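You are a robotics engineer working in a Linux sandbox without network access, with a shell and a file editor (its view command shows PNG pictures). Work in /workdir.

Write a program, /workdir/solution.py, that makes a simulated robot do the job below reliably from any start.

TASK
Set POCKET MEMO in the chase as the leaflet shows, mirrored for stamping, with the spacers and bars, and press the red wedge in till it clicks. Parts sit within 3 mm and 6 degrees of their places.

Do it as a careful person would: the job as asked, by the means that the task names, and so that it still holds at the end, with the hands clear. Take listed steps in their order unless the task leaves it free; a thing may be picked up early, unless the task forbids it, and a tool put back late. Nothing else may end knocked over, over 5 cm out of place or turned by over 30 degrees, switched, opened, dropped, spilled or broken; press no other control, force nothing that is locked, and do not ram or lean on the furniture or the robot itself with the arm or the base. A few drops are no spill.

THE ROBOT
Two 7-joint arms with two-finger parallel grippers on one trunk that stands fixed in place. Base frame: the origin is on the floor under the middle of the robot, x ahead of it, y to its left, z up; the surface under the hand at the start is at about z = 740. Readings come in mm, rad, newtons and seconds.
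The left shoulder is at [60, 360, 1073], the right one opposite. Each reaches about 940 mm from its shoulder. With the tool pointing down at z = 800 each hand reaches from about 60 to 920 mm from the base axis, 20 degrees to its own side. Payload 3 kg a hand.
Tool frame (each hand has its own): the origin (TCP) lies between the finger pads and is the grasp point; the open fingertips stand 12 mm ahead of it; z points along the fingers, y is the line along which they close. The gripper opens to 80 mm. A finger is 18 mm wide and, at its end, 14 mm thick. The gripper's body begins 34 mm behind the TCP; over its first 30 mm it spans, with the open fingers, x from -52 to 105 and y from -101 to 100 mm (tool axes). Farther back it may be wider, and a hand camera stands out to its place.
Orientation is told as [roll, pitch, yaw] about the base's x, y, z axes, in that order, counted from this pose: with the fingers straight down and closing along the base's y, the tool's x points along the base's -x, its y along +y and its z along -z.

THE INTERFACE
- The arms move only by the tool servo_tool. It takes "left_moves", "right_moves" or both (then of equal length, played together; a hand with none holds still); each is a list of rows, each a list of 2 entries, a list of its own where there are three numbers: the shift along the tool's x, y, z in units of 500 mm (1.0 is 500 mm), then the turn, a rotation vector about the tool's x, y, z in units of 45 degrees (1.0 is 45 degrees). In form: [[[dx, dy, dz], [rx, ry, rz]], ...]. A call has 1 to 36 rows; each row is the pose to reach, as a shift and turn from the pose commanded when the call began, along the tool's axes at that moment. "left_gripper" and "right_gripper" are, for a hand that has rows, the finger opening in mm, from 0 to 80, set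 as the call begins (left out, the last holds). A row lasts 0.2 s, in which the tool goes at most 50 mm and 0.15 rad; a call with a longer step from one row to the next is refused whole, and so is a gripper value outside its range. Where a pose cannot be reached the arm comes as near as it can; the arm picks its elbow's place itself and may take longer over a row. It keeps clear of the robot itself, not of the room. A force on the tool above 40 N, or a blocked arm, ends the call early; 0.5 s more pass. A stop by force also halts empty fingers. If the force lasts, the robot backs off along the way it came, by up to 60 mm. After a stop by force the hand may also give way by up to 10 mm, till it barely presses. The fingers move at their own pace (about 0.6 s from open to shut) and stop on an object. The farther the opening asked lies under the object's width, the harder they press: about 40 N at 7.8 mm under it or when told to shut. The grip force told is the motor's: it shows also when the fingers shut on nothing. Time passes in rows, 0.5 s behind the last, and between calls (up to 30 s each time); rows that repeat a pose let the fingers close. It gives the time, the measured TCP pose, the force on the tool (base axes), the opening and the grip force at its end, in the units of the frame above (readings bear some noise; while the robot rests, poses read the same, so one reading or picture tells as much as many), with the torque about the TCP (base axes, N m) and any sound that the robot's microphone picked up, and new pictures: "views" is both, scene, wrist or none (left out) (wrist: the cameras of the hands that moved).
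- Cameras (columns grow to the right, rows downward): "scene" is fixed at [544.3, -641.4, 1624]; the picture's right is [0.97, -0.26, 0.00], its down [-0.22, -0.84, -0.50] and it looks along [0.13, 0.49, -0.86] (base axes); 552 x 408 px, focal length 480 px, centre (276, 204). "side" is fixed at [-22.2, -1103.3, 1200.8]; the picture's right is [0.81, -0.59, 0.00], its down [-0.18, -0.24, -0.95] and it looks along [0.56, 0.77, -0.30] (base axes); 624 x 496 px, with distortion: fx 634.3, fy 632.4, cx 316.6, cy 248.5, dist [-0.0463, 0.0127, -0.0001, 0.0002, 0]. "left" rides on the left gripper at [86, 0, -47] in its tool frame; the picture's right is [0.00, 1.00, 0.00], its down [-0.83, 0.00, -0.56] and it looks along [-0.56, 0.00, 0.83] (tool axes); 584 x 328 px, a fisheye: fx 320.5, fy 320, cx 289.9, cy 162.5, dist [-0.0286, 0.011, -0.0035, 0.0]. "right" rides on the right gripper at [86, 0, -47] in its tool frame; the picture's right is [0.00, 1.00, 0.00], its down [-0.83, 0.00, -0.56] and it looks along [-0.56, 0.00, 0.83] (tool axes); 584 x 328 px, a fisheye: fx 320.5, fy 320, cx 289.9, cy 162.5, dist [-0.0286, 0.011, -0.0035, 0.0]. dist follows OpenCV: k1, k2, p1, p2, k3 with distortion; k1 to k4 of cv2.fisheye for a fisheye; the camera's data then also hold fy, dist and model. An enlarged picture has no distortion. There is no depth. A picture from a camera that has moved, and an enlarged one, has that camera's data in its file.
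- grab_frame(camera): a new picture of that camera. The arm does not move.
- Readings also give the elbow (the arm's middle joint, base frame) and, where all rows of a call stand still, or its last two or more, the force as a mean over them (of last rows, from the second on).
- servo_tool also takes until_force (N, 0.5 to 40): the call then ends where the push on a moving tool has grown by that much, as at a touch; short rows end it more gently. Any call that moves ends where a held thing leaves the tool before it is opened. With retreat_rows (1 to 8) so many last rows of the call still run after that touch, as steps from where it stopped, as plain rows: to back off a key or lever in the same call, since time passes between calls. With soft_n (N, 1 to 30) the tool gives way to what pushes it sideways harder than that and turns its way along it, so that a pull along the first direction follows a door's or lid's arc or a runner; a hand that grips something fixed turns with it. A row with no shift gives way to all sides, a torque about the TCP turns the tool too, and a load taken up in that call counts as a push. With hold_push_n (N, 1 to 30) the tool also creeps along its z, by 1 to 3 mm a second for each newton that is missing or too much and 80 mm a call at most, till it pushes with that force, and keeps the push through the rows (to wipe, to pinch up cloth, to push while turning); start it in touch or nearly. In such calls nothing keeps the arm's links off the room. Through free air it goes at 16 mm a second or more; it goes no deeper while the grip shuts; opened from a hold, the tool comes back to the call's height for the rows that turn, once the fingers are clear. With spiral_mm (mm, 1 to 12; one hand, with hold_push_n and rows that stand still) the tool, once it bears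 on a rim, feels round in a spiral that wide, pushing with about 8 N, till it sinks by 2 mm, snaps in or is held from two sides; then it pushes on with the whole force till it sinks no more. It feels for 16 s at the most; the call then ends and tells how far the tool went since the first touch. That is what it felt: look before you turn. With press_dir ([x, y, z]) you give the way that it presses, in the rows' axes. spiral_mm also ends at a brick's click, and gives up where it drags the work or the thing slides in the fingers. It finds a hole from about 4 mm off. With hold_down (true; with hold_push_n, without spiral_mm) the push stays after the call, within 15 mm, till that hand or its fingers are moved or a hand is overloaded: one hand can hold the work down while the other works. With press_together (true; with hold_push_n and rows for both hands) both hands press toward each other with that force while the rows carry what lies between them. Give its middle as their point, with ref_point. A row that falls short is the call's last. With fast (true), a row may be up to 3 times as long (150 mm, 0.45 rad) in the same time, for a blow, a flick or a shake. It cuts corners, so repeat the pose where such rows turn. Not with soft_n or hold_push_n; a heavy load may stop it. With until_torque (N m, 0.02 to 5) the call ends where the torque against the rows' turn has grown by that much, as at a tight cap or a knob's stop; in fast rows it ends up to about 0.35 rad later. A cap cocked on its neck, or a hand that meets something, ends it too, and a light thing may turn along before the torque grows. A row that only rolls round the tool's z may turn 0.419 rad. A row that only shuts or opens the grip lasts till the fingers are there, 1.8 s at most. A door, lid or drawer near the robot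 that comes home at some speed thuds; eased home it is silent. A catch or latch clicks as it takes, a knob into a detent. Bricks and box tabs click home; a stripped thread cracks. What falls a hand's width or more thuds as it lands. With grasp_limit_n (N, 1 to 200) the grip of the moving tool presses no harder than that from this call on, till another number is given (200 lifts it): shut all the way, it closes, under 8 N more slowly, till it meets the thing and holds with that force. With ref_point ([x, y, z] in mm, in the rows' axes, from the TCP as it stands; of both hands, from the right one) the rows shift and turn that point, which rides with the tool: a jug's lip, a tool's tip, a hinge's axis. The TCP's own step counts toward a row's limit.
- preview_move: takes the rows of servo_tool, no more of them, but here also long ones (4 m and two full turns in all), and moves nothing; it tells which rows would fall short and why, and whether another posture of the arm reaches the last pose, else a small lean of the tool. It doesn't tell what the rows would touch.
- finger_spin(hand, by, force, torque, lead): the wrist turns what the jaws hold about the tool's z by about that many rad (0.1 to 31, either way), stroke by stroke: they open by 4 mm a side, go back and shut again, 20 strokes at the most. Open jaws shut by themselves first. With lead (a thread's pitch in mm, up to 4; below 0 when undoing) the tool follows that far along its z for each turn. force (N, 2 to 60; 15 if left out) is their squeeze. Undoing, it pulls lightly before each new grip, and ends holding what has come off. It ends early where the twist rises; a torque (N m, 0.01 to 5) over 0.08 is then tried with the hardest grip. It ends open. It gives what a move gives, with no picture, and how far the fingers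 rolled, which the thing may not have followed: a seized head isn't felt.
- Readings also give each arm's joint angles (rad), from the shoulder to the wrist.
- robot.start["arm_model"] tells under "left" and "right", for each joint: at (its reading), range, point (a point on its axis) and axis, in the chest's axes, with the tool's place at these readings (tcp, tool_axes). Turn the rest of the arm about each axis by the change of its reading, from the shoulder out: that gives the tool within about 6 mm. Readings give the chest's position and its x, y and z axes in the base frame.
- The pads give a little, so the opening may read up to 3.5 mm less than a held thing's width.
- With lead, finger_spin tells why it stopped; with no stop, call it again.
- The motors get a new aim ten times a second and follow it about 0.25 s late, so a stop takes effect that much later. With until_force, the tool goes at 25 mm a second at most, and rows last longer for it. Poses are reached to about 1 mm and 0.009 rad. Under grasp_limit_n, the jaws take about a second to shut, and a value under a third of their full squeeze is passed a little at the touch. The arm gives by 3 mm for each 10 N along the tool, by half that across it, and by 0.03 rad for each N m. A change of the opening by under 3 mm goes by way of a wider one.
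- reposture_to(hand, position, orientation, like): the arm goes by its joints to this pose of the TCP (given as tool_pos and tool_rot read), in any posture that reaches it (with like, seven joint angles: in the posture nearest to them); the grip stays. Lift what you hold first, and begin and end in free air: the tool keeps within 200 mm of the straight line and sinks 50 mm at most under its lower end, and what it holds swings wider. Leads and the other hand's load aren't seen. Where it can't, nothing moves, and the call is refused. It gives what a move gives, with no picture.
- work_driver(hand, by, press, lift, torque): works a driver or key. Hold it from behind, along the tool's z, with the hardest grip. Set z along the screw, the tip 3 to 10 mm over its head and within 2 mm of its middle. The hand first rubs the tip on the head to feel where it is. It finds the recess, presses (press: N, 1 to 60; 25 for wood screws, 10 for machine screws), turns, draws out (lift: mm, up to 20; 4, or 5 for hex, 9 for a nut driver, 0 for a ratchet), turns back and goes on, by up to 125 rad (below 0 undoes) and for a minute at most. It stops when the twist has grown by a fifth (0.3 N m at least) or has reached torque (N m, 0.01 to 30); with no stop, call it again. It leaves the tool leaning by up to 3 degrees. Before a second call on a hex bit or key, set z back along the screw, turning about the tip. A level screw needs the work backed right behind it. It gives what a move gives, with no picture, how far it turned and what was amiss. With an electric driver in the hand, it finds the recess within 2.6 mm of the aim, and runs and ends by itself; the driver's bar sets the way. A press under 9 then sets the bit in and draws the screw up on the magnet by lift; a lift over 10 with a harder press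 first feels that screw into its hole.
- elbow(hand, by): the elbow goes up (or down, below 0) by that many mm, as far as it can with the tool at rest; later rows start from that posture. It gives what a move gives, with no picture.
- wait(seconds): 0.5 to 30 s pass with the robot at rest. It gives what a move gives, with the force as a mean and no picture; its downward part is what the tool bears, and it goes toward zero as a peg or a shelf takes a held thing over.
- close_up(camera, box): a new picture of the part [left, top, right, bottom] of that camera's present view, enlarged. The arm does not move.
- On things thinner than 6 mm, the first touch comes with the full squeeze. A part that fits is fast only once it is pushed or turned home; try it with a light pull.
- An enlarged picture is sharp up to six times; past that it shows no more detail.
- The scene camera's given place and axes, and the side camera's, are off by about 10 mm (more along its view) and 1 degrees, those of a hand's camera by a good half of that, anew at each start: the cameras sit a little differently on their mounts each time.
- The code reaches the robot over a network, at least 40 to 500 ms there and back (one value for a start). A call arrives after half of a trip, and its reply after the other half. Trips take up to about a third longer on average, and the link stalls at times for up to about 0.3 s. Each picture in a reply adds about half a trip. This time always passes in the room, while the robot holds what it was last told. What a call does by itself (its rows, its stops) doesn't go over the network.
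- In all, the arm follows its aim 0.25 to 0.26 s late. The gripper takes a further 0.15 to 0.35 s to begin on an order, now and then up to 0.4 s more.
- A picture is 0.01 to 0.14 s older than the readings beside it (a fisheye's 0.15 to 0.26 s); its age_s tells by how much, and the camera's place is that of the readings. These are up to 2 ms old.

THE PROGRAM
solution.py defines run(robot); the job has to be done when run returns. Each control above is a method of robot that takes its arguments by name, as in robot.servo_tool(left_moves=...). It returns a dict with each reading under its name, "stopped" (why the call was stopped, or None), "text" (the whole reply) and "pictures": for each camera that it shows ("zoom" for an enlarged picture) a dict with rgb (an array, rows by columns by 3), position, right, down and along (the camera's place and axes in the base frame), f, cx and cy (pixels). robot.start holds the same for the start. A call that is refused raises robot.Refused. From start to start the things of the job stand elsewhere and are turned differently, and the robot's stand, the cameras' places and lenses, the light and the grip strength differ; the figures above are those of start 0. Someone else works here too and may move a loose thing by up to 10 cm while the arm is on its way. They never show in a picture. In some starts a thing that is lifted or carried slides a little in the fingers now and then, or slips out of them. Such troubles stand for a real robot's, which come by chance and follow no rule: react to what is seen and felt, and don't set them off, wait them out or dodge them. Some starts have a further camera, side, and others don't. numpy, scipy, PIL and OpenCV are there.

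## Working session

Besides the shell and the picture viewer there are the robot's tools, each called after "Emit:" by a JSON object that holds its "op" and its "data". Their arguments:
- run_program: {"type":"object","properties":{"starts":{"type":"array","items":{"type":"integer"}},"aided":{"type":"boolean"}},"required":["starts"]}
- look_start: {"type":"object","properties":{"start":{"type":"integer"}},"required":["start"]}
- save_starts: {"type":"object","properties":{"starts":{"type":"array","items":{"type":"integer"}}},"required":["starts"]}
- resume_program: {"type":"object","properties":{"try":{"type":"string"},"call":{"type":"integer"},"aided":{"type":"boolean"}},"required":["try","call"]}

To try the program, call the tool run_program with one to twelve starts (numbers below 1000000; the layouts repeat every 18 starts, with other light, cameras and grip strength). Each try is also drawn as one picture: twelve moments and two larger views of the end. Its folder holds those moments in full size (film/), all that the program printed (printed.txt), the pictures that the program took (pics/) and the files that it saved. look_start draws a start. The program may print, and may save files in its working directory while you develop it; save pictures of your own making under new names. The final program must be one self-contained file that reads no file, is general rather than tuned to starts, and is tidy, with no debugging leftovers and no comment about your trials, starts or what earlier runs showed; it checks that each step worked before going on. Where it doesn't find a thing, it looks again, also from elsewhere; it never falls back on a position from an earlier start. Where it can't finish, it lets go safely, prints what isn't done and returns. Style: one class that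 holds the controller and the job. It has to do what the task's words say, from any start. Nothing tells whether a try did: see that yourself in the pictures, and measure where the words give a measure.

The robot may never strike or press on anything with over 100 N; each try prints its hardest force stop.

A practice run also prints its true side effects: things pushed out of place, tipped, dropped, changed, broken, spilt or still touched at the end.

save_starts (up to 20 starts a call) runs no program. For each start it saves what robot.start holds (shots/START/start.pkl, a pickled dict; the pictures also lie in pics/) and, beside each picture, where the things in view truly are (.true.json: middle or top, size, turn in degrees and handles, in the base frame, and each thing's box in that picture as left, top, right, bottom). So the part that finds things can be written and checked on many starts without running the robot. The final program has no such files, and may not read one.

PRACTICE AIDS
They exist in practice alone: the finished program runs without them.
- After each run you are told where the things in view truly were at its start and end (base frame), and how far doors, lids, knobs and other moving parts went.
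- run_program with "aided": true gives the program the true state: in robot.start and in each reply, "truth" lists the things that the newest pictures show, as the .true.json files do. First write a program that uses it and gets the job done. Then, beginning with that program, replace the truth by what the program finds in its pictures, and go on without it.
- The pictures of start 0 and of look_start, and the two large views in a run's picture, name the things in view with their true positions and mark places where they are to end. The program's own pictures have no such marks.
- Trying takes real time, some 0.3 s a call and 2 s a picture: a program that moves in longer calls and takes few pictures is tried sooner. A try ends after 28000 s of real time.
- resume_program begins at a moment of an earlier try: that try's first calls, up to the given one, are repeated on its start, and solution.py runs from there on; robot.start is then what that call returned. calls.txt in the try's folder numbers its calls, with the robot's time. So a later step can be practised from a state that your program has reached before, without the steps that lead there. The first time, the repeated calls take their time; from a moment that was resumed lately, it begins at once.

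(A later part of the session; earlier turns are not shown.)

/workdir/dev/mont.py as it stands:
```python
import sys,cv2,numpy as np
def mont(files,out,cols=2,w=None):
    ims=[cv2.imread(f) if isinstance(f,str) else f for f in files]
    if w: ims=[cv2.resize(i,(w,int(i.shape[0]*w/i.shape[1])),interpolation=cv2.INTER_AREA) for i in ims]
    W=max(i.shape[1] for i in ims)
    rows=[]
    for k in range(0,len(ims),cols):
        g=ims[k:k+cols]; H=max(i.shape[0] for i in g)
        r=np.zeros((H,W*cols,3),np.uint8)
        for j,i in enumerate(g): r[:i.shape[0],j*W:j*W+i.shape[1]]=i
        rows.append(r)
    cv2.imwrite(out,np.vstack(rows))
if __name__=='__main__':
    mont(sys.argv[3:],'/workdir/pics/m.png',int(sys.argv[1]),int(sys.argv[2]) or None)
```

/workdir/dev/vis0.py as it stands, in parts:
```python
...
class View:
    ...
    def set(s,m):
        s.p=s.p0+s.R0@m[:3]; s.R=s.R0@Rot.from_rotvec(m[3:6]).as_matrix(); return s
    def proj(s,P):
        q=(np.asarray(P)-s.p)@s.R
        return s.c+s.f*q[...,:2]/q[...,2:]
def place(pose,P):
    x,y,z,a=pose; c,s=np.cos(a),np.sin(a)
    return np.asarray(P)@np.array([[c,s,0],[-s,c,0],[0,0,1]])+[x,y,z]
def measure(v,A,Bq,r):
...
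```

```bash
cd /workdir; cat > dev/base2.py <<'EOF'
import numpy as np, cv2, pickle, os, time
from scipy.spatial.transform import Rotation as Rot
np.set_printoptions(suppress=True,linewidth=200)
R0=np.diag([-1.,1,-1])
def rpy(r,p,y): return Rot.from_euler('xyz',[r,p,y]).as_matrix()@R0
def yt(yaw,tilt=0): return rpy(0,np.radians(tilt),np.radians(yaw))
class B:
    def __init__(s,robot):
        s.r=robot; s.last=robot.start; s.cmd={h:s.pose(h) for h in ('left','right')}; s.data=[]
        s.ang={h:np.degrees(np.array(s.last[h+'_tool_rot'])[[2,1]]) for h in ('left','right')}
    def pose(s,h):
        return np.array(s.last[h+'_tool_pos']), rpy(*s.last[h+'_tool_rot'])
    def rep(s,h,tag):
        p1,R1=s.pose(h); p,R=s.cmd[h]
        extra=[l for l in s.last['text'].split('\n') if not l.startswith(('left','right','chest','time'))]
        print(tag,h[0],np.round(p,1),'err',np.round(p1-p,1),np.round(1000*Rot.from_matrix(R1@R.T).as_rotvec()),'F',s.last[h+'_ft_force'],'w',s.last[h+'_gripper_width'],s.last[h+'_gripper_force'],'t',s.last['time'],[e[:90] for e in extra] or '')
    def wait(s,h,t=1):
        s.last=s.r.wait(seconds=t); s.rep(h,'  w')
    def move(s,h,p,yaw=None,tilt=None,step=40,rstep=7,grip=None,hold=0,quiet=False,**kw):
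        p0,Ra=s.cmd[h]; a0=s.ang[h]; p=np.array(p,float)
        a1=np.array([a0[0] if yaw is None else yaw,a0[1] if tilt is None else tilt],float)
        n=int(max(1,np.ceil(np.linalg.norm(p-p0)/step),np.ceil(np.linalg.norm(a1-a0)/rstep)))
        path=[(p0+(p-p0)*i/n,yt(*(a0+(a1-a0)*i/n))) for i in range(1,n+1)]; path+=[path[-1]]*hold
        for k in range(0,len(path),36):
            p0,Ra=s.cmd[h]
            a={h+'_moves':[[list(Ra.T@(q-p0)/500),list(Rot.from_matrix(Ra.T@R).as_rotvec()/(np.pi/4))] for q,R in path[k:k+36]]}
            if grip is not None: a[h+'_gripper']=grip
            s.last=s.r.servo_tool(**a,**kw); s.cmd[h]=path[k:k+36][-1]
            if s.last['stopped']: break
        s.ang[h]=a1
        if not quiet: s.rep(h,'mv')
        p1,R1=s.pose(h); R=s.cmd[h][1]
        if s.last['stopped'] or np.linalg.norm(p1-p)>5 or Rot.from_matrix(R1@R.T).magnitude()>.03:
            if quiet: s.rep(h,'resync')
            s.cmd[h]=(p1,R1)
        return s.last
    def by(s,h,d,**kw): return s.move(h,s.cmd[h][0]+d,**kw)
    def zoom(s,h,box,tag='',**kw):
        r=s.r.close_up(camera=h,box=box)
        s.data.append(dict(tag=tag,hand=h,pic=r['pictures']['zoom'],pose=s.pose(h),w=s.last[h+'_gripper_width'],truth=r.get('truth'),**kw))
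        return r.get('truth')
    def aim(s,h,target,half,tag='',**kw):
        p,R=s.pose(h); q=R.T@(np.array(target)-p)-[86,0,-47]
        q=np.array([[0,1,0],[-.826,0,-.5635],[-.5635,0,.826]])@q; r=np.hypot(q[0],q[1]); th=np.arctan2(r,q[2])
        c=np.array([290,162.5])+320*th*(1-.0286*th*th)*q[:2]/max(r,1e-6); hp=min(164,320*half/np.linalg.norm(q))
        c=np.clip(c,hp,[584-hp,328-hp])
        return s.zoom(h,[c[0]-hp,c[1]-hp,c[0]+hp,c[1]+hp],tag,**kw)
    def look(s,h,target,yaw,tilt,dist,half,tag='',**kw):
        R=yt(yaw,tilt)
        cam=np.array(target)-dist*(R@np.array([-0.4695,0,0.883]))
        s.move(h,cam-R@np.array([86,0,-47]),yaw,tilt,hold=3,quiet=True)
        return s.aim(h,target,half,tag,**kw)
    def save(s): pickle.dump(s.data,open('data.pkl','wb'))
    def true(s,h,*names):
        r=s.r.grab_frame(camera=h)
        print([(t['name'],t['centre'],t['yaw'],t['tilt'],t['foot_top_z']) for t in r['truth'] if any(n in t['name'] for n in names)])
        return [t for t in r['truth'] if any(n in t['name'] for n in names)]
EOF
cat dev/base2.py > solution.py; cat >> solution.py <<'EOF'
def run(robot):
    b=B(robot); things=[]
    def note(T):
        for t in T or []:
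            if not any(t['name']==u['name'] and np.linalg.norm(np.subtract(t['centre'],u['centre']))<10 for u in things): things.append(t)
    note(robot.start['truth'])
    park={'left':[420,480,1080],'right':[420,-520,1080]}
    for h in park: b.move(h,park[h],quiet=True)
    for h,ys in (('right',(-490,-175)),('left',(455,140))):
        for y,far in ((ys[0],0),(ys[1],0),(ys[1],1),(ys[0],1)):
            tilt=5 if far else 34
            b.move(h,np.array([630 if far else 510,y,1130])-yt(0,tilt)@[86,0,-47],0,tilt,hold=3,quiet=True)
            note(b.zoom(h,[166,0,414,248] if far else [126,0,454,328],'survey'))
            if far: note(b.zoom(h,[126,0,454,328],'wide'))
        b.move(h,park[h],0,0,quiet=True)
    ch=[t for t in things if 'chase' in t['name']]
    gs=[t['centre'] for t in things if 'galley' in t['name']]
    c=np.array(ch[0]['centre'])-[7,0,-10] if ch else np.mean(gs,axis=0)+[-30,0,15]
    print(len(ch),len(gs),c)
    for h,sg in (('right',1),('left',-1)):
        for yaw,tilt,d in [(0,0,300),(0,0,190),(90,0,190),(90,34,190),(170,30,260)]:
            note(b.look(h,c,sg*yaw,tilt,d,95,'chase'))
        b.move(h,[500,-300*sg,1000],0,0,quiet=True)
        for t in things:
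            x,y,z=t['centre']
            if 'galley' in t['name'] or 'chase' in t['name'] or (y<=0)!=(h=='right'): continue
            r=np.hypot(x-60,y+360*sg); az=np.degrees(np.arctan2(y+360*sg,x-60))
            tilt=np.clip((740-r)/4,-28,15)
            b.look(h,[x,y,755],az,tilt,200,70 if 'bar' in t['name'] else 42 if 'wedge' in t['name'] else 30,'piece',thing=t)
        b.move(h,park[h],0,0,quiet=True)
    b.data.append(dict(tag='truth',things=things))
    b.save()
EOF
```

```text
(no output)
```

Emit:
{"op": "run_program", "data": {"starts": [12,13,7,8], "aided": true}}

```text
start 12: the program ran to its end; ended at 138 s after 88 calls; force stops 0; side effects: none; picture: runs/007_start12/film.png
truly, at the start (base frame, mm): letter p type middle [688.0, -85.0, 752.0], turned -17.0 degrees; letter o type middle [654.0, -251.0, 756.0], turned 55.0 degrees; letter c type middle [434.0, -152.0, 752.0], turned -109.0 degrees; letter k type middle [552.0, -407.0, 752.0], turned 113.0 degrees; letter e type middle [441.0, 67.0, 752.0], turned 103.0 degrees; letter t type middle [668.0, 16.0, 752.0], turned 48.0 degrees; blank spacer middle [458.0, -314.0, 748.0], turned -121.0 degrees; letter m type middle [432.0, -69.0, 752.0], turned -120.0 degrees; letter e type middle [614.0, 306.0, 752.0], turned 2.0 degrees; letter m type middle [609.0, 241.0, 756.0], turned 157.0 degrees; letter o type middle [386.0, -244.0, 752.0], turned 117.0 degrees; blank spacer middle [414.0, 301.0, 748.0], turned 113.0 degrees; wide bar middle [401.0, 255.0, 747.0], turned 14.0 degrees; narrow bar middle [779.0, -397.0, 747.0], turned -110.0 degrees; locking wedge middle [677.0, -382.0, 748.0], turned -138.0 degrees; letter n type middle [655.0, 165.0, 756.0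], turned -96.0 degrees
truly, at the end (base frame, mm): letter p type middle [688.0, -85.0, 752.0], turned -17.0 degrees; letter o type middle [654.0, -251.0, 756.0], turned 55.0 degrees; letter c type middle [434.0, -152.0, 752.0], turned -109.0 degrees; letter k type middle [552.0, -407.0, 752.0], turned 113.0 degrees; letter e type middle [441.0, 67.0, 752.0], turned 103.0 degrees; letter t type middle [668.0, 16.0, 752.0], turned 48.0 degrees; blank spacer middle [458.0, -314.0, 748.0], turned -121.0 degrees; letter m type middle [432.0, -69.0, 752.0], turned -120.0 degrees; letter e type middle [614.0, 306.0, 752.0], turned 2.0 degrees; letter m type middle [609.0, 241.0, 756.0], turned 157.0 degrees; letter o type middle [386.0, -244.0, 752.0], turned 117.0 degrees; blank spacer middle [414.0, 301.0, 748.0], turned 113.0 degrees; wide bar middle [401.0, 255.0, 747.0], turned 14.0 degrees; narrow bar middle [779.0, -397.0, 747.0], turned -110.0 degrees; locking wedge middle [677.0, -382.0, 748.0], turned -138.0 degrees
0 2 [569.5 -25.  759. ]

start 13: the program ran to its end; ended at 158 s after 88 calls; force stops 0; side effects: none; picture: runs/007_start13/film.png
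truly, at the start (base frame, mm): letter p type middle [800.0, -435.0, 752.0], turned 47.0 degrees; letter o type middle [746.0, -341.0, 752.0], turned 22.0 degrees; letter c type middle [412.0, -77.0, 752.0], turned -124.0 degrees; letter k type middle [388.0, -191.0, 752.0], turned 121.0 degrees; letter e type middle [526.0, 80.0, 756.0], turned 144.0 degrees; letter t type middle [406.0, -280.0, 752.0], turned -46.0 degrees; blank spacer middle [563.0, -340.0, 752.0], turned -31.0 degrees; letter m type middle [453.0, 1.0, 752.0], turned 76.0 degrees; letter e type middle [532.0, 128.0, 756.0], turned -164.0 degrees; letter m type middle [703.0, -64.0, 752.0], turned 13.0 degrees; letter o type middle [706.0, -107.0, 752.0], turned 123.0 degrees; blank spacer middle [509.0, -9.0, 746.0], turned -80.0 degrees; wide bar middle [569.0, 322.0, 747.0], turned 48.0 degrees; narrow bar middle [638.0, -439.0, 747.0], turned -177.0 degrees; locking wedge middle [761.0, -512.0, 748.0], turned 133.0 degrees; type galley middle [600.0, 109.0, 744.0], turned -90.0 degrees
truly, at the end (base frame, mm): letter p type middle [800.0, -435.0, 752.0], turned 47.0 degrees; letter o type middle [746.0, -341.0, 752.0], turned 22.0 degrees; letter c type middle [412.0, -77.0, 752.0], turned -124.0 degrees; letter k type middle [388.0, -191.0, 752.0], turned 121.0 degrees; letter e type middle [526.0, 80.0, 756.0], turned 144.0 degrees; letter t type middle [406.0, -280.0, 752.0], turned -46.0 degrees; blank spacer middle [563.0, -340.0, 752.0], turned -31.0 degrees; letter m type middle [453.0, 1.0, 752.0], turned 76.0 degrees; letter e type middle [532.0, 128.0, 756.0], turned -164.0 degrees; letter m type middle [703.0, -64.0, 752.0], turned 13.0 degrees; letter o type middle [706.0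, -107.0, 752.0], turned 123.0 degrees; blank spacer middle [509.0, -9.0, 746.0], turned -80.0 degrees; wide bar middle [569.0, 322.0, 747.0], turned 48.0 degrees; narrow bar middle [638.0, -439.0, 747.0], turned -177.0 degrees; locking wedge middle [761.0, -512.0, 748.0], turned 133.0 degrees
0 2 [570. -83. 759.]
resync l [510.9 -93.4 935.2] err [-0.1  4.8 -0.7] [-30.  -3.  -0.] F [0.3, 0.3, 0.3] w 80.2 0.1 t 130.7

start 7: the program ran to its end; ended at 137 s after 88 calls; force stops 0; side effects: none; picture: runs/007_start7/film.png
truly, at the start (base frame, mm): letter p type middle [457.0, -290.0, 752.0], turned -79.0 degrees; letter o type middle [444.0, 43.0, 752.0], turned 166.0 degrees; letter c type middle [438.0, 218.0, 752.0], turned 178.0 degrees; letter k type middle [466.0, -131.0, 752.0], turned 104.0 degrees; letter e type middle [574.0, 220.0, 756.0], turned 71.0 degrees; letter t type middle [643.0, -491.0, 752.0], turned 173.0 degrees; blank spacer middle [535.0, -315.0, 752.0], turned 36.0 degrees; letter m type middle [433.0, -65.0, 752.0], turned 95.0 degrees; letter e type middle [433.0, 337.0, 752.0], turned 69.0 degrees; letter m type middle [710.0, 307.0, 752.0], turned 17.0 degrees; letter o type middle [685.0, -87.0, 752.0], turned 10.0 degrees; blank spacer middle [542.0, 304.0, 748.0], turned 77.0 degrees; wide bar middle [608.0, 324.0, 747.0], turned -113.0 degrees; narrow bar middle [468.0, -443.0, 747.0], turned -107.0 degrees; locking wedge middle [778.0, -391.0, 748.0], turned -26.0 degrees; letter n type middle [666.0, 154.0, 756.0], turned -99.0 degrees
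truly, at the end (base frame, mm): letter p type middle [457.0, -290.0, 752.0], turned -79.0 degrees; letter o type middle [444.0, 43.0, 752.0], turned 166.0 degrees; letter c type middle [438.0, 218.0, 752.0], turned 178.0 degrees; letter k type middle [466.0, -131.0, 752.0], turned 104.0 degrees; letter e type middle [574.0, 220.0, 756.0], turned 71.0 degrees; letter t type middle [643.0, -491.0, 752.0], turned 173.0 degrees; blank spacer middle [535.0, -315.0, 752.0], turned 36.0 degrees; letter m type middle [433.0, -65.0, 752.0], turned 95.0 degrees; letter e type middle [433.0, 337.0, 752.0], turned 69.0 degrees; letter m type middle [710.0, 307.0, 752.0], turned 17.0 degrees; letter o type middle [685.0, -87.0, 752.0], turned 10.0 degrees; blank spacer middle [542.0, 304.0, 748.0], turned 77.0 degrees; wide bar middle [608.0, 324.0, 747.0], turned -113.0 degrees; narrow bar middle [468.0, -443.0, 747.0], turned -107.0 degrees; locking wedge middle [778.0, -391.0, 748.0], turned -26.0 degrees
0 2 [583.5 -43.5 759. ]

start 8: the program crashed; ended at 83 s after 54 calls; force stops 0; side effects: none; picture: runs/007_start8/film.png
truly, at the start (base frame, mm): letter p type middle [873.0, -307.0, 752.0], turned -96.0 degrees; letter o type middle [704.0, -482.0, 752.0], turned -107.0 degrees; letter c type middle [702.0, 221.0, 756.0], turned -93.0 degrees; letter k type middle [656.0, -271.0, 756.0], turned 0.0 degrees; letter e type middle [544.0, 100.0, 752.0], turned 86.0 degrees; letter t type middle [529.0, 37.0, 752.0], turned 36.0 degrees; blank spacer middle [744.0, -399.0, 748.0], turned 142.0 degrees; letter m type middle [858.0, 250.0, 752.0], turned 32.0 degrees; letter e type middle [750.0, 326.0, 752.0], turned -65.0 degrees; letter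 m type middle [800.0, 34.0, 752.0], turned 97.0 degrees; letter o type middle [773.0, -77.0, 752.0], turned -76.0 degrees; blank spacer middle [587.0, 277.0, 748.0], turned 176.0 degrees; wide bar middle [635.0, 432.0, 747.0], turned 124.0 degrees; narrow bar middle [659.0, -404.0, 747.0], turned 86.0 degrees; locking wedge middle [705.0, -423.0, 748.0], turned 78.0 degrees; type galley middle [713.0, 181.0, 744.0], turned -91.0 degrees
truly, at the end (base frame, mm): letter p type middle [873.0, -307.0, 752.0], turned -96.0 degrees; letter o type middle [704.0, -482.0, 752.0], turned -107.0 degrees; letter c type middle [702.0, 221.0, 756.0], turned -93.0 degrees; letter k type middle [656.0, -271.0, 756.0], turned 0.0 degrees; letter e type middle [544.0, 100.0, 752.0], turned 86.0 degrees; letter t type middle [529.0, 37.0, 752.0], turned 36.0 degrees; blank spacer middle [744.0, -399.0, 748.0], turned 142.0 degrees; letter m type middle [858.0, 250.0, 752.0], turned 32.0 degrees; letter e type middle [750.0, 326.0, 752.0], turned -65.0 degrees; letter m type middle [800.0, 34.0, 752.0], turned 97.0 degrees; letter o type middle [773.0, -77.0, 752.0], turned -76.0 degrees; blank spacer middle [587.0, 277.0, 748.0], turned 176.0 degrees; wide bar middle [635.0, 432.0, 747.0], turned 124.0 degrees; narrow bar middle [659.0, -404.0, 747.0], turned 86.0 degrees; locking wedge middle [705.0, -423.0, 748.0], turned 78.0 degrees; vacuum flask middle [1075.0, -570.0, 866.0], turned -90.0 degrees
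0 2 [676.5 -22.  759. ]
resync r [617.4 -11.6 935.2] err [-0.8 -5.1 -0.2] [20. -0. -6.] F [-1.4, -0.6, -0.1] w 80.1 0.1 t 51.0 
resync r [1008.6 -556.3  865.7] err [-92.1 106.7   2.9] [ 34. 201. 141.] F [-1.0, -0.5, 0.6] w 80.1 0.1 t 82.6 
Traceback (most recent call last):
  File "solution.py", line 87, in run
    b.move(h,park[h],0,0,quiet=True)
    ~~~~~~^^^^^^^^^^^^^^^^^^^^^^^^^^
  File "solution.py", line 28, in move
    s.last=s.r.servo_tool(**a,**kw); s.cmd[h]=path[k:k+36][-1]
           ~~~~~~~~~~~~~~^^^^^^^^^^
Refused: row 1 steps farther than a row can; nothing moved
```

```bash
cd /workdir; ls runs; df -h . | tail -1
```

```text
002_start0
003_start0
004_start0
005_start18
006_start0
007_start12
007_start13
007_start7
007_start8
/dev/vda        252G  1.7G   80G   3% /
```

```bash
cd /workdir; python3 - <<'EOF'
import sys,pickle; sys.path.insert(0,'/workdir/dev')
from mont import mont
D=pickle.load(open('/workdir/runs/007_start13/data.pkl','rb'))
mont([d['pic']['rgb'][:,:,::-1] for d in D if d['tag'] in('survey','wide')],'/workdir/pics/m.png',4,400)
print([ (t['name'],t['centre'],t['size']) for t in D[-1]['things'] if 'type' not in t['name'] or 'galley' in t['name']])
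D2=pickle.load(open('/workdir/runs/007_start7/data.pkl','rb'))
mont([d['pic']['rgb'][:,:,::-1] for d in D+D2 if d['tag'] in('piece',)],'/workdir/pics/m2.png',9,180)
EOF
```

```text
[('blank spacer', [563.0, -340.0, 752.0], [11.0, 22.0, 17.0]), ('blank spacer', [509.0, -9.0, 746.0], [11.0, 22.0, 17.0]), ('wide bar', [569.0, 322.0, 747.0], [98.0, 16.0, 14.0]), ('narrow bar', [638.0, -439.0, 747.0], [98.0, 10.0, 14.0]), ('locking wedge', [761.0, -512.0, 748.0], [50.0, 14.0, 17.0]), ('type galley', [600.0, 109.0, 744.0], [190.0, 190.0, 9.0]), ('type galley', [600.0, -275.0, 744.0], [190.0, 190.0, 9.0]), ('cover stamp leaflet', [847.0, -74.0, 873.0], [420.0, 193.0, 265.0]), ('flask cup', [975.0, -620.0, 972.0], [74.0, 72.0, 66.0]), ('tape measure', [975.0, 390.0, 773.0], [72.0, 32.0, 67.0])]
```

View /workdir/pics/m.png

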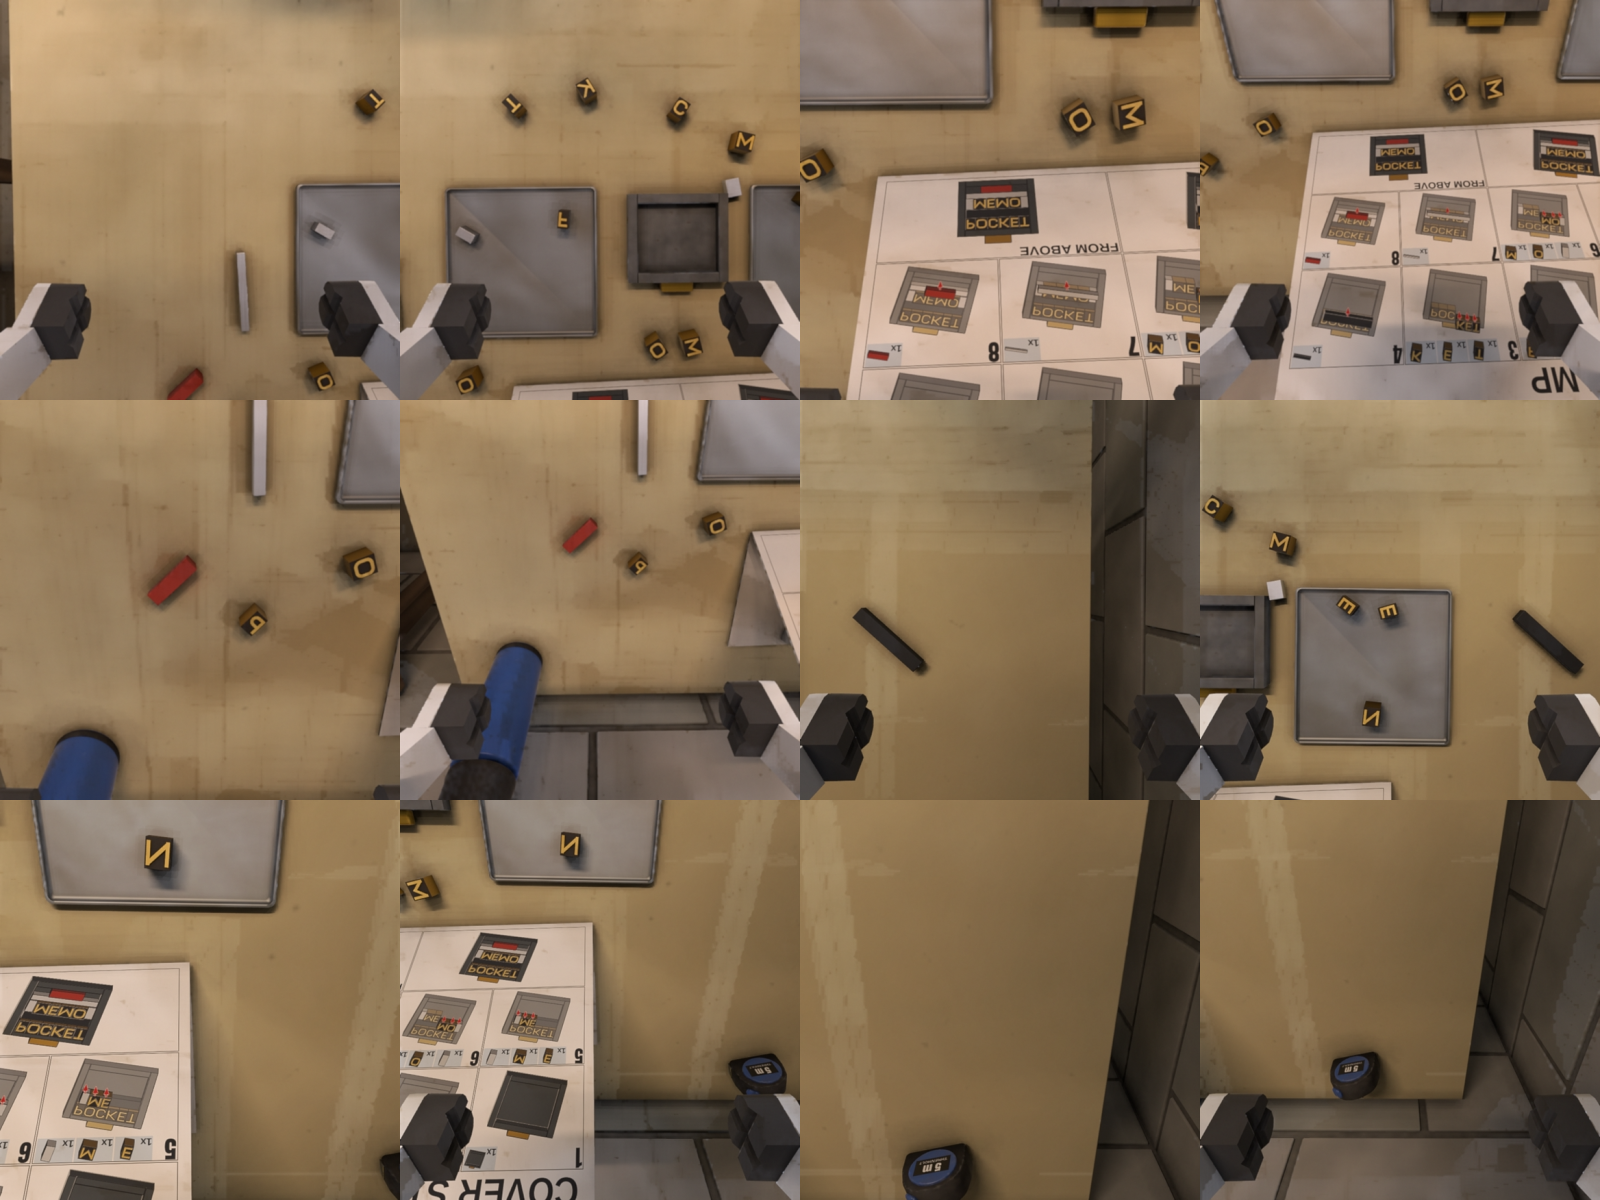

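View /workdir/pics/m2.png

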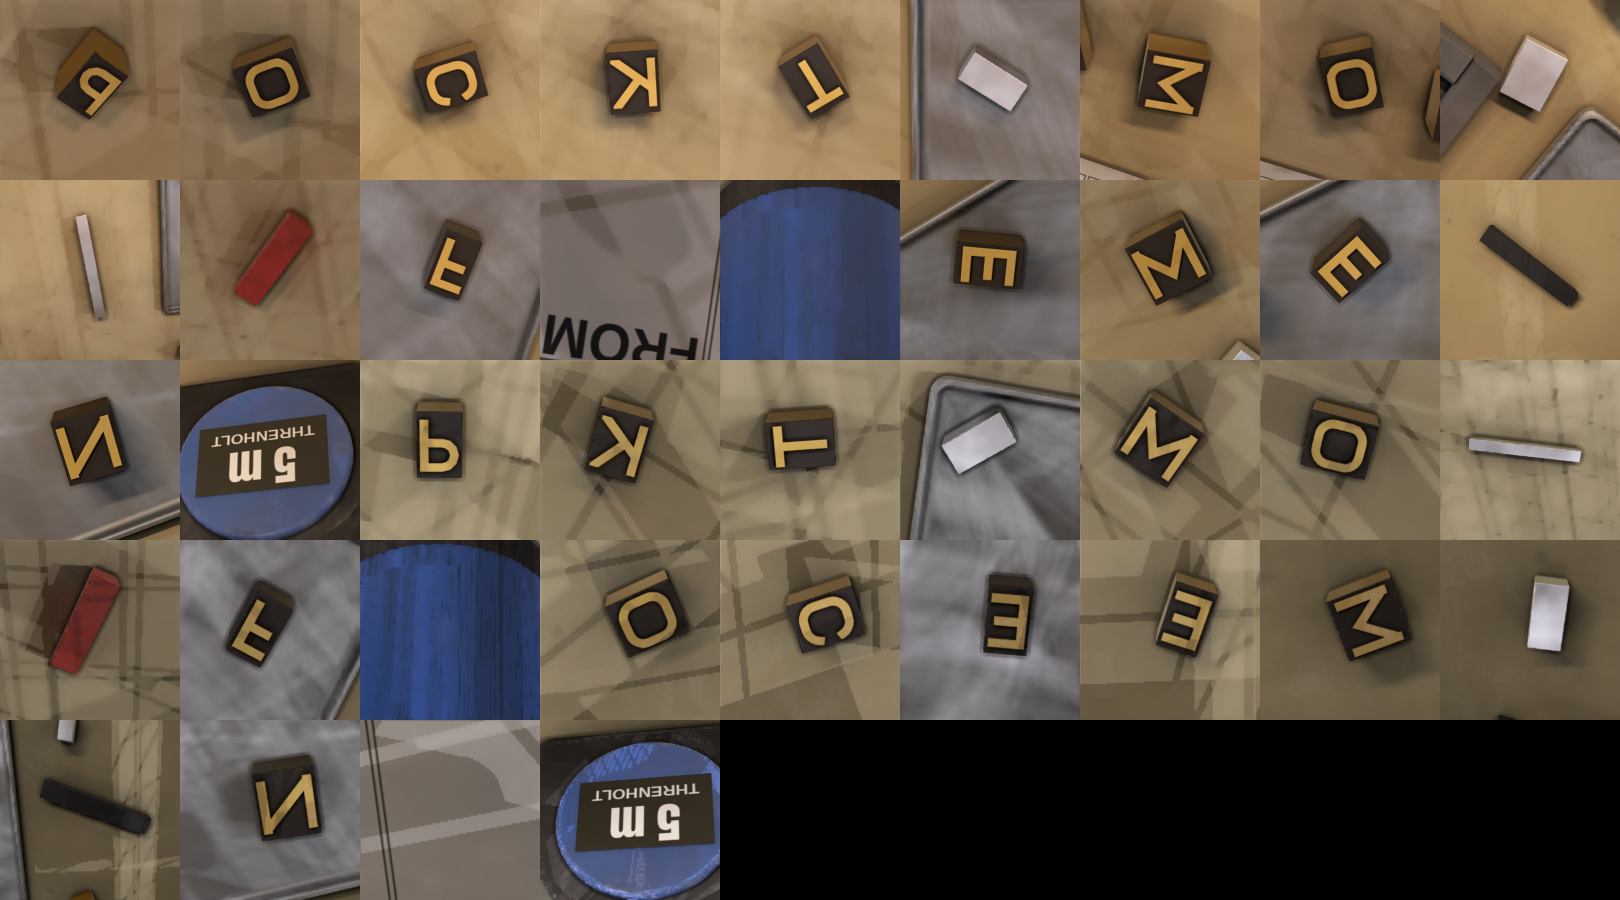

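```bash
cd /workdir/dev; cat > glyph0.py <<'EOF'
from vis0 import *
from mont import mont
def rect(w,d,z,n=6):
    c=np.array([[w/2,d/2,z],[-w/2,d/2,z],[-w/2,-d/2,z],[w/2,-d/2,z]])
    return np.array([[c[i]+(c[(i+1)%4]-c[i])*t,c[i]+(c[(i+1)%4]-c[i])*(t+.88/n)] for i in range(4) for t in .06+np.arange(n)*.88/n])
def rectify(v,pose,half,res):
    g=np.arange(-half,half+res/2,res); X,Y=np.meshgrid(g,-g)
    q=v.proj(place(pose,np.stack([X,Y,0*X],-1))).astype(np.float32)
    return cv2.remap(v.rgb,q[...,0],q[...,1],cv2.INTER_CUBIC)
def calib(V,c):
    E0=np.r_[rect(123,109,0),rect(99,85,0)]; obs=[]
    for v in V:
        im=rectify(v,[*c,0],110,1).astype(np.float32)+10; f=np.log(im[...,2]/im[...,0])-.5*np.log(im[...,1]); f[im[...,0]==10]=np.percentile(f,20)
        t=np.zeros((135,121),np.float32); t[6:-6,6:-6]=1
        l=cv2.minMaxLoc(cv2.matchTemplate(f,t,cv2.TM_CCOEFF))[3]
        P=place([c[0]+l[0]+60-110,c[1]-(l[1]+67-110),759,-np.pi/2],E0); a,b=v.proj(P[:,0]),v.proj(P[:,1]); d=b-a
        obs.append(((a+b)/2,np.c_[-d[:,1],d[:,0]]/np.linalg.norm(d,axis=1)[:,None],np.ones(len(a))))
    x=np.r_[np.zeros(6),c,-np.pi/2]
    for it,r in enumerate((30,25,15,10,8,5,4,3,3,3)):
        if it:
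            obs=[]
            for v in V:
                E=place(x[6:],E0); o=measure(v.set(x),E[:,0],E[:,1],r); ok=o[2]
                if it<5:
                    d=E[:,1]-E[:,0]; ok=ok&(((v.p-E.mean(1))[:,:2]*np.c_[d[:,1],-d[:,0]]).sum(1)<0)&(np.arange(48)<24)
                obs.append((o[0],o[1],ok))
        def res(x):
            P=place(x[6:],E0).mean(1)
            return np.r_[np.concatenate([((v.set(x).proj(P)-q)*n).sum(1)*ok for v,(q,n,ok) in zip(V,obs)]),x[:3]*.2,x[3:6]*50,(x[8]-759)]
        x=least_squares(res,x,loss='cauchy',f_scale=r/6).x
    print(x,np.median(abs(res(x)[res(x)!=0])))
    return x
if __name__=='__main__':
  W=dict(p=15,o=19,c=17,k=18,e=14,t=16,m=21,n=20,f=13); G={}; dims={}
  for run in ('007_start12','007_start13','007_start7'):
    D=pickle.load(open(f'/workdir/runs/{run}/data.pkl','rb'))
    c=np.mean([t['centre'] for t in D[-1]['things'] if 'galley' in t['name']],axis=0)+[-30,0,15]
    print([(t['centre'],t['size'],t['yaw']) for t in D[-1]['things'] if 'leaflet' in t['name']])
    M={h:calib([View(d['pic']) for d in D if d['tag']=='chase' and d['hand']==h],c) for h in ('left','right')}
    for d in D:
        if d['tag']!='piece' or 'letter' not in d['thing']['name']: continue
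        t=d['thing']; L=t['name'][7]; v=View(d['pic']).set(M[d['hand']])
        z=t['foot_top_z'][0]; x=np.array([*t['centre'][:2],np.radians(t['yaw']),W[L],22])
        G.setdefault(L,[]).append((v,[x[0],x[1],z+23.2,x[2]]))
  pickle.dump(G,open('G.pkl','wb'))
  mont([rectify(*G[L][i],14,.15)[:,:,::-1] for i in range(3) for L in W],'/workdir/pics/m.png',9)
EOF
python3 glyph0.py
```

```text
[([844.0, -59.0, 873.0], [420.0, 193.0, 265.0], -90.0)]
[ -4.175   1.435  -0.729  -0.007  -0.005  -0.003 569.415 -29.918 757.687  -1.572] 0.2874719791969903
[ -3.525  -8.125   8.774   0.001  -0.004  -0.014 568.56  -30.439 757.432  -1.561] 0.26677200443819565
[([847.0, -74.0, 873.0], [420.0, 193.0, 265.0], -88.0)]
[ -0.772   4.057   2.345  -0.003   0.006  -0.002 570.291 -80.212 757.653  -1.575] 0.2776847731620139
[ -1.63    3.057  -9.439  -0.014   0.003   0.013 570.97  -79.496 758.256  -1.577] 0.2383066221692564
[([876.0, 5.0, 873.0], [420.0, 193.0, 265.0], -96.0)]
[ -3.277   2.997   5.556  -0.011  -0.011  -0.003 570.333 -29.251 758.026  -1.588] 0.31907874563593386
[  3.521   2.834   3.405  -0.002   0.002  -0.01  569.554 -28.366 758.129  -1.578] 0.27429484681640315
```

View /workdir/pics/m.png

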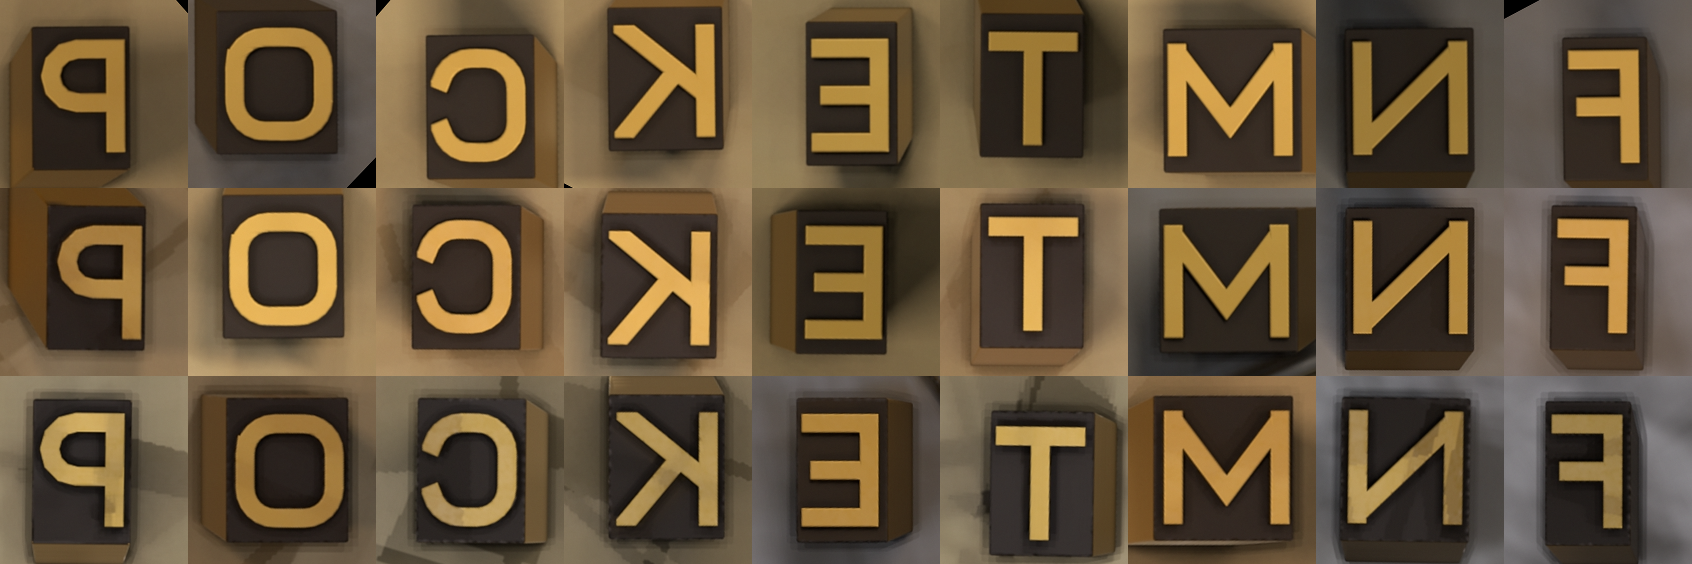

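```bash
cd /workdir/dev; cat > glyph1.py <<'EOF'
from glyph0 import *
G=pickle.load(open('G.pkl','rb'))
W=dict(p=15,o=19,c=17,k=18,e=14,t=16,m=21,n=20,f=13)
res=.05; out={}; ims=[]
def gold(v,pose):
    im=rectify(v,pose,13,res).astype(np.float32); r=cv2.GaussianBlur(im[...,1],(0,0),1.5)
    c=r[130:-130,170:-170]; lo,hi=np.percentile(c,20),np.percentile(c,85)
    m=r>(lo+hi)/2; m=ndi.binary_opening(m,iterations=3); lab,n=ndi.label(m)
    edge=set(np.r_[lab[0],lab[-1],lab[:,0],lab[:,-1]]); cnt=np.bincount(lab[130:-130,150:-150].ravel(),minlength=n+1)
    for e in edge|{0}: cnt[e]=0
    return (lab==cnt.argmax()) if cnt.max()>5000 else None
for L in W:
    ms=[];ref=None;rows=[]
    for v,pose in G[L]:
        pose=np.array(pose,float); m=gold(v,pose)
        if m is None: continue
        for it in range(3):
            ys,xs=np.nonzero(m); c=np.array([(xs.min()+xs.max())/2-260,260-(ys.min()+ys.max())/2,0])*res
            pose[:3]=place(pose,c); m=gold(v,pose)
            if m is None: break
            # top rectangle
            x=np.array([0,0,0,W[L],22.]);
            for r in (7,4,3):
                def P(x): return place([*place(pose,[x[0],x[1],-1.3]),pose[3]+x[2]],rect(x[3],x[4],0))
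                E=P(x); q,n,ok,g=measure(v,E[:,0],E[:,1],r)
                x=least_squares(lambda x:((v.proj(P(x).mean(1))-q)*n).sum(1)*ok,x,loss='cauchy',f_scale=1).x
            pose[3]+=x[2]
        if m is None: continue
        d=place([0,0,0,-pose[3]],v.p-pose[:3]); rows.append([*x[[0,1,3,4]],*(d[:2]/d[2]),np.ptp(xs)*res,np.ptp(ys)*res]); ms.append(m)
    rows=np.array(rows); print(L,len(ms),np.median(rows[:,[2,3,6,7]],axis=0), 'dx',rows[:,0].round(2),'sx',rows[:,4].round(2),'w',rows[:,2].round(1))
    out[L]=np.mean(ms,axis=0); ims.append(cv2.cvtColor((out[L]*255).astype(np.uint8),cv2.COLOR_GRAY2BGR))
    cs,_=cv2.findContours((cv2.GaussianBlur(out[L],(0,0),1)>.5).astype(np.uint8),cv2.RETR_LIST,cv2.CHAIN_APPROX_NONE)
    for c in cs: print('    ',' '.join(f'{(x-260)*res:.1f},{(260-y)*res:.1f}' for x,y in cv2.approxPolyDP(c,5,True)[:,0]))
pickle.dump(out,open('glyphmasks.pkl','wb'))
EOF
python3 glyph1.py
```

```text
p 3 [14.818 21.878 12.55  16.95 ] dx [-0.04 -0.37 -0.01] sx [-0.23 -0.35 -0.02] w [14.8 14.4 14.9]
     -3.1,4.4 -2.2,5.2 -1.0,5.7 3.4,5.7 3.5,0.5 -0.7,0.4 -2.2,0.8 -3.1,1.7 -3.4,2.7
     -3.7,7.8 -5.5,5.9 -6.2,2.7 -5.6,0.4 -3.3,-1.8 -1.1,-2.4 3.4,-2.4 3.5,-8.3 6.2,-8.5 6.2,8.3 -1.2,8.5
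o 6 [18.672 21.922 16.275 17.025] dx [-0.01 -0.01  0.28 -0.17 -0.04 -0.25] sx [-0.23  0.02 -0.25  0.05 -0.23  0.21] w [18.3 18.4 19.1 18.9 18.5 19. ]
     -4.2,4.9 -2.2,5.7 2.2,5.7 3.4,5.4 4.5,4.7 5.2,2.8 5.2,-2.7 5.0,-3.8 4.1,-5.0 2.7,-5.6 -3.2,-5.5 -4.5,-4.6 -5.2,-2.7 -5.2,2.5 -5.0,3.8
     -5.2,7.7 -7.8,5.0 -8.1,-2.8 -7.2,-5.7 -5.2,-7.7 -3.6,-8.3 2.4,-8.5 5.4,-7.6 7.3,-5.6 8.1,-3.0 8.1,2.9 7.2,5.8 5.4,7.6 3.3,8.4 -2.6,8.5
c 3 [16.515 21.86  14.15  16.95 ] dx [ 0.03  0.02 -0.22] sx [0.23 0.22 0.22] w [16.4 16.5 17. ]
     -2.6,8.3 -4.0,7.8 -5.6,6.5 -7.0,3.9 -7.0,3.0 -4.9,2.1 -3.5,4.7 -2.0,5.6 1.2,5.7 2.8,5.2 4.2,3.3 4.2,-3.5 3.2,-4.9 1.2,-5.7 -1.8,-5.7 -2.8,-5.2 -3.9,-4.1 -4.9,-2.0 -6.9,-2.8 -7.1,-3.7 -5.7,-6.3 -3.9,-7.8 -1.7,-8.4 2.8,-8.2 5.2,-6.9 6.8,-4.4 7.1,-1.0 6.9,4.0 5.5,6.7 3.9,7.8 1.3,8.5
k 3 [17.635 21.977 15.2   16.95 ] dx [-0.01 -0.07 -0.19] sx [ 0.11  0.   -0.04] w [17.4 17.6 17.9]
     -7.4,8.5 -7.5,7.4 -0.2,1.2 -7.6,-7.5 -7.6,-8.3 -4.8,-8.5 2.1,-0.5 4.8,-2.8 4.8,-8.3 7.4,-8.5 7.6,8.3 4.8,8.2 4.5,1.1 -4.3,8.3
e 6 [13.883 21.84  11.55  16.925] dx [ 0.07 -0.15 -0.01 -0.    0.06 -0.01] sx [ 0.16 -0.24  0.24  0.17 -0.05 -0.09] w [13.8 13.5 13.9 13.9 14.  13.9]
     -5.6,8.5 -5.6,5.7 3.0,5.6 2.9,1.4 -4.3,1.4 -4.5,-1.0 -4.2,-1.4 2.9,-1.4 3.1,-5.5 -5.6,-5.7 -5.8,-8.2 5.7,-8.4 5.7,8.3
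t 3 [15.733 21.937 13.35  16.95 ] dx [-0.06 -0.    0.03] sx [-0.1  -0.11  0.22] w [15.5 15.8 15.7]
     -6.5,8.5 -6.6,5.7 -1.4,5.6 -1.4,-8.2 1.2,-8.5 1.4,5.4 1.6,5.7 6.6,5.7 6.7,8.3
m 6 [21.009 21.856 18.725 16.9  ] dx [  0.02 -29.02  -0.31   0.06  -0.03 246.26] sx [ 0.27  0.24 -0.36  0.1  -0.11 -0.21] w [ 20.9  79.1  20.6  21.   21.  513.5]
     -9.3,8.3 -9.2,-8.5 -6.6,-8.2 -6.5,2.7 -0.1,-5.7 6.6,2.7 6.6,-8.3 9.3,-8.3 9.2,8.4 6.7,8.3 6.4,7.2 0.1,-1.1 -6.4,7.2 -6.6,8.2
n 3 [19.719 21.765 17.1   16.95 ] dx [-0.18 -0.29 -0.05] sx [-0.04 -0.06 -0.01] w [19.7 19.9 19.6]
     -8.6,8.2 -8.4,-8.4 -6.0,-8.5 -5.7,-7.6 5.6,3.6 5.8,-8.2 8.5,-8.3 8.3,8.4 6.0,8.4 5.7,7.5 -5.6,-3.5 -5.8,8.2
f 3 [12.946 21.915 10.55  17.   ] dx [0.03 0.02 0.04] sx [0.14 0.1  0.1 ] w [12.9 12.9 13. ]
     -5.1,8.5 -5.1,5.8 2.5,5.6 2.5,1.5 -3.9,1.4 -4.1,-1.2 2.4,-1.4 2.5,-8.2 5.2,-8.5 5.2,8.3
```

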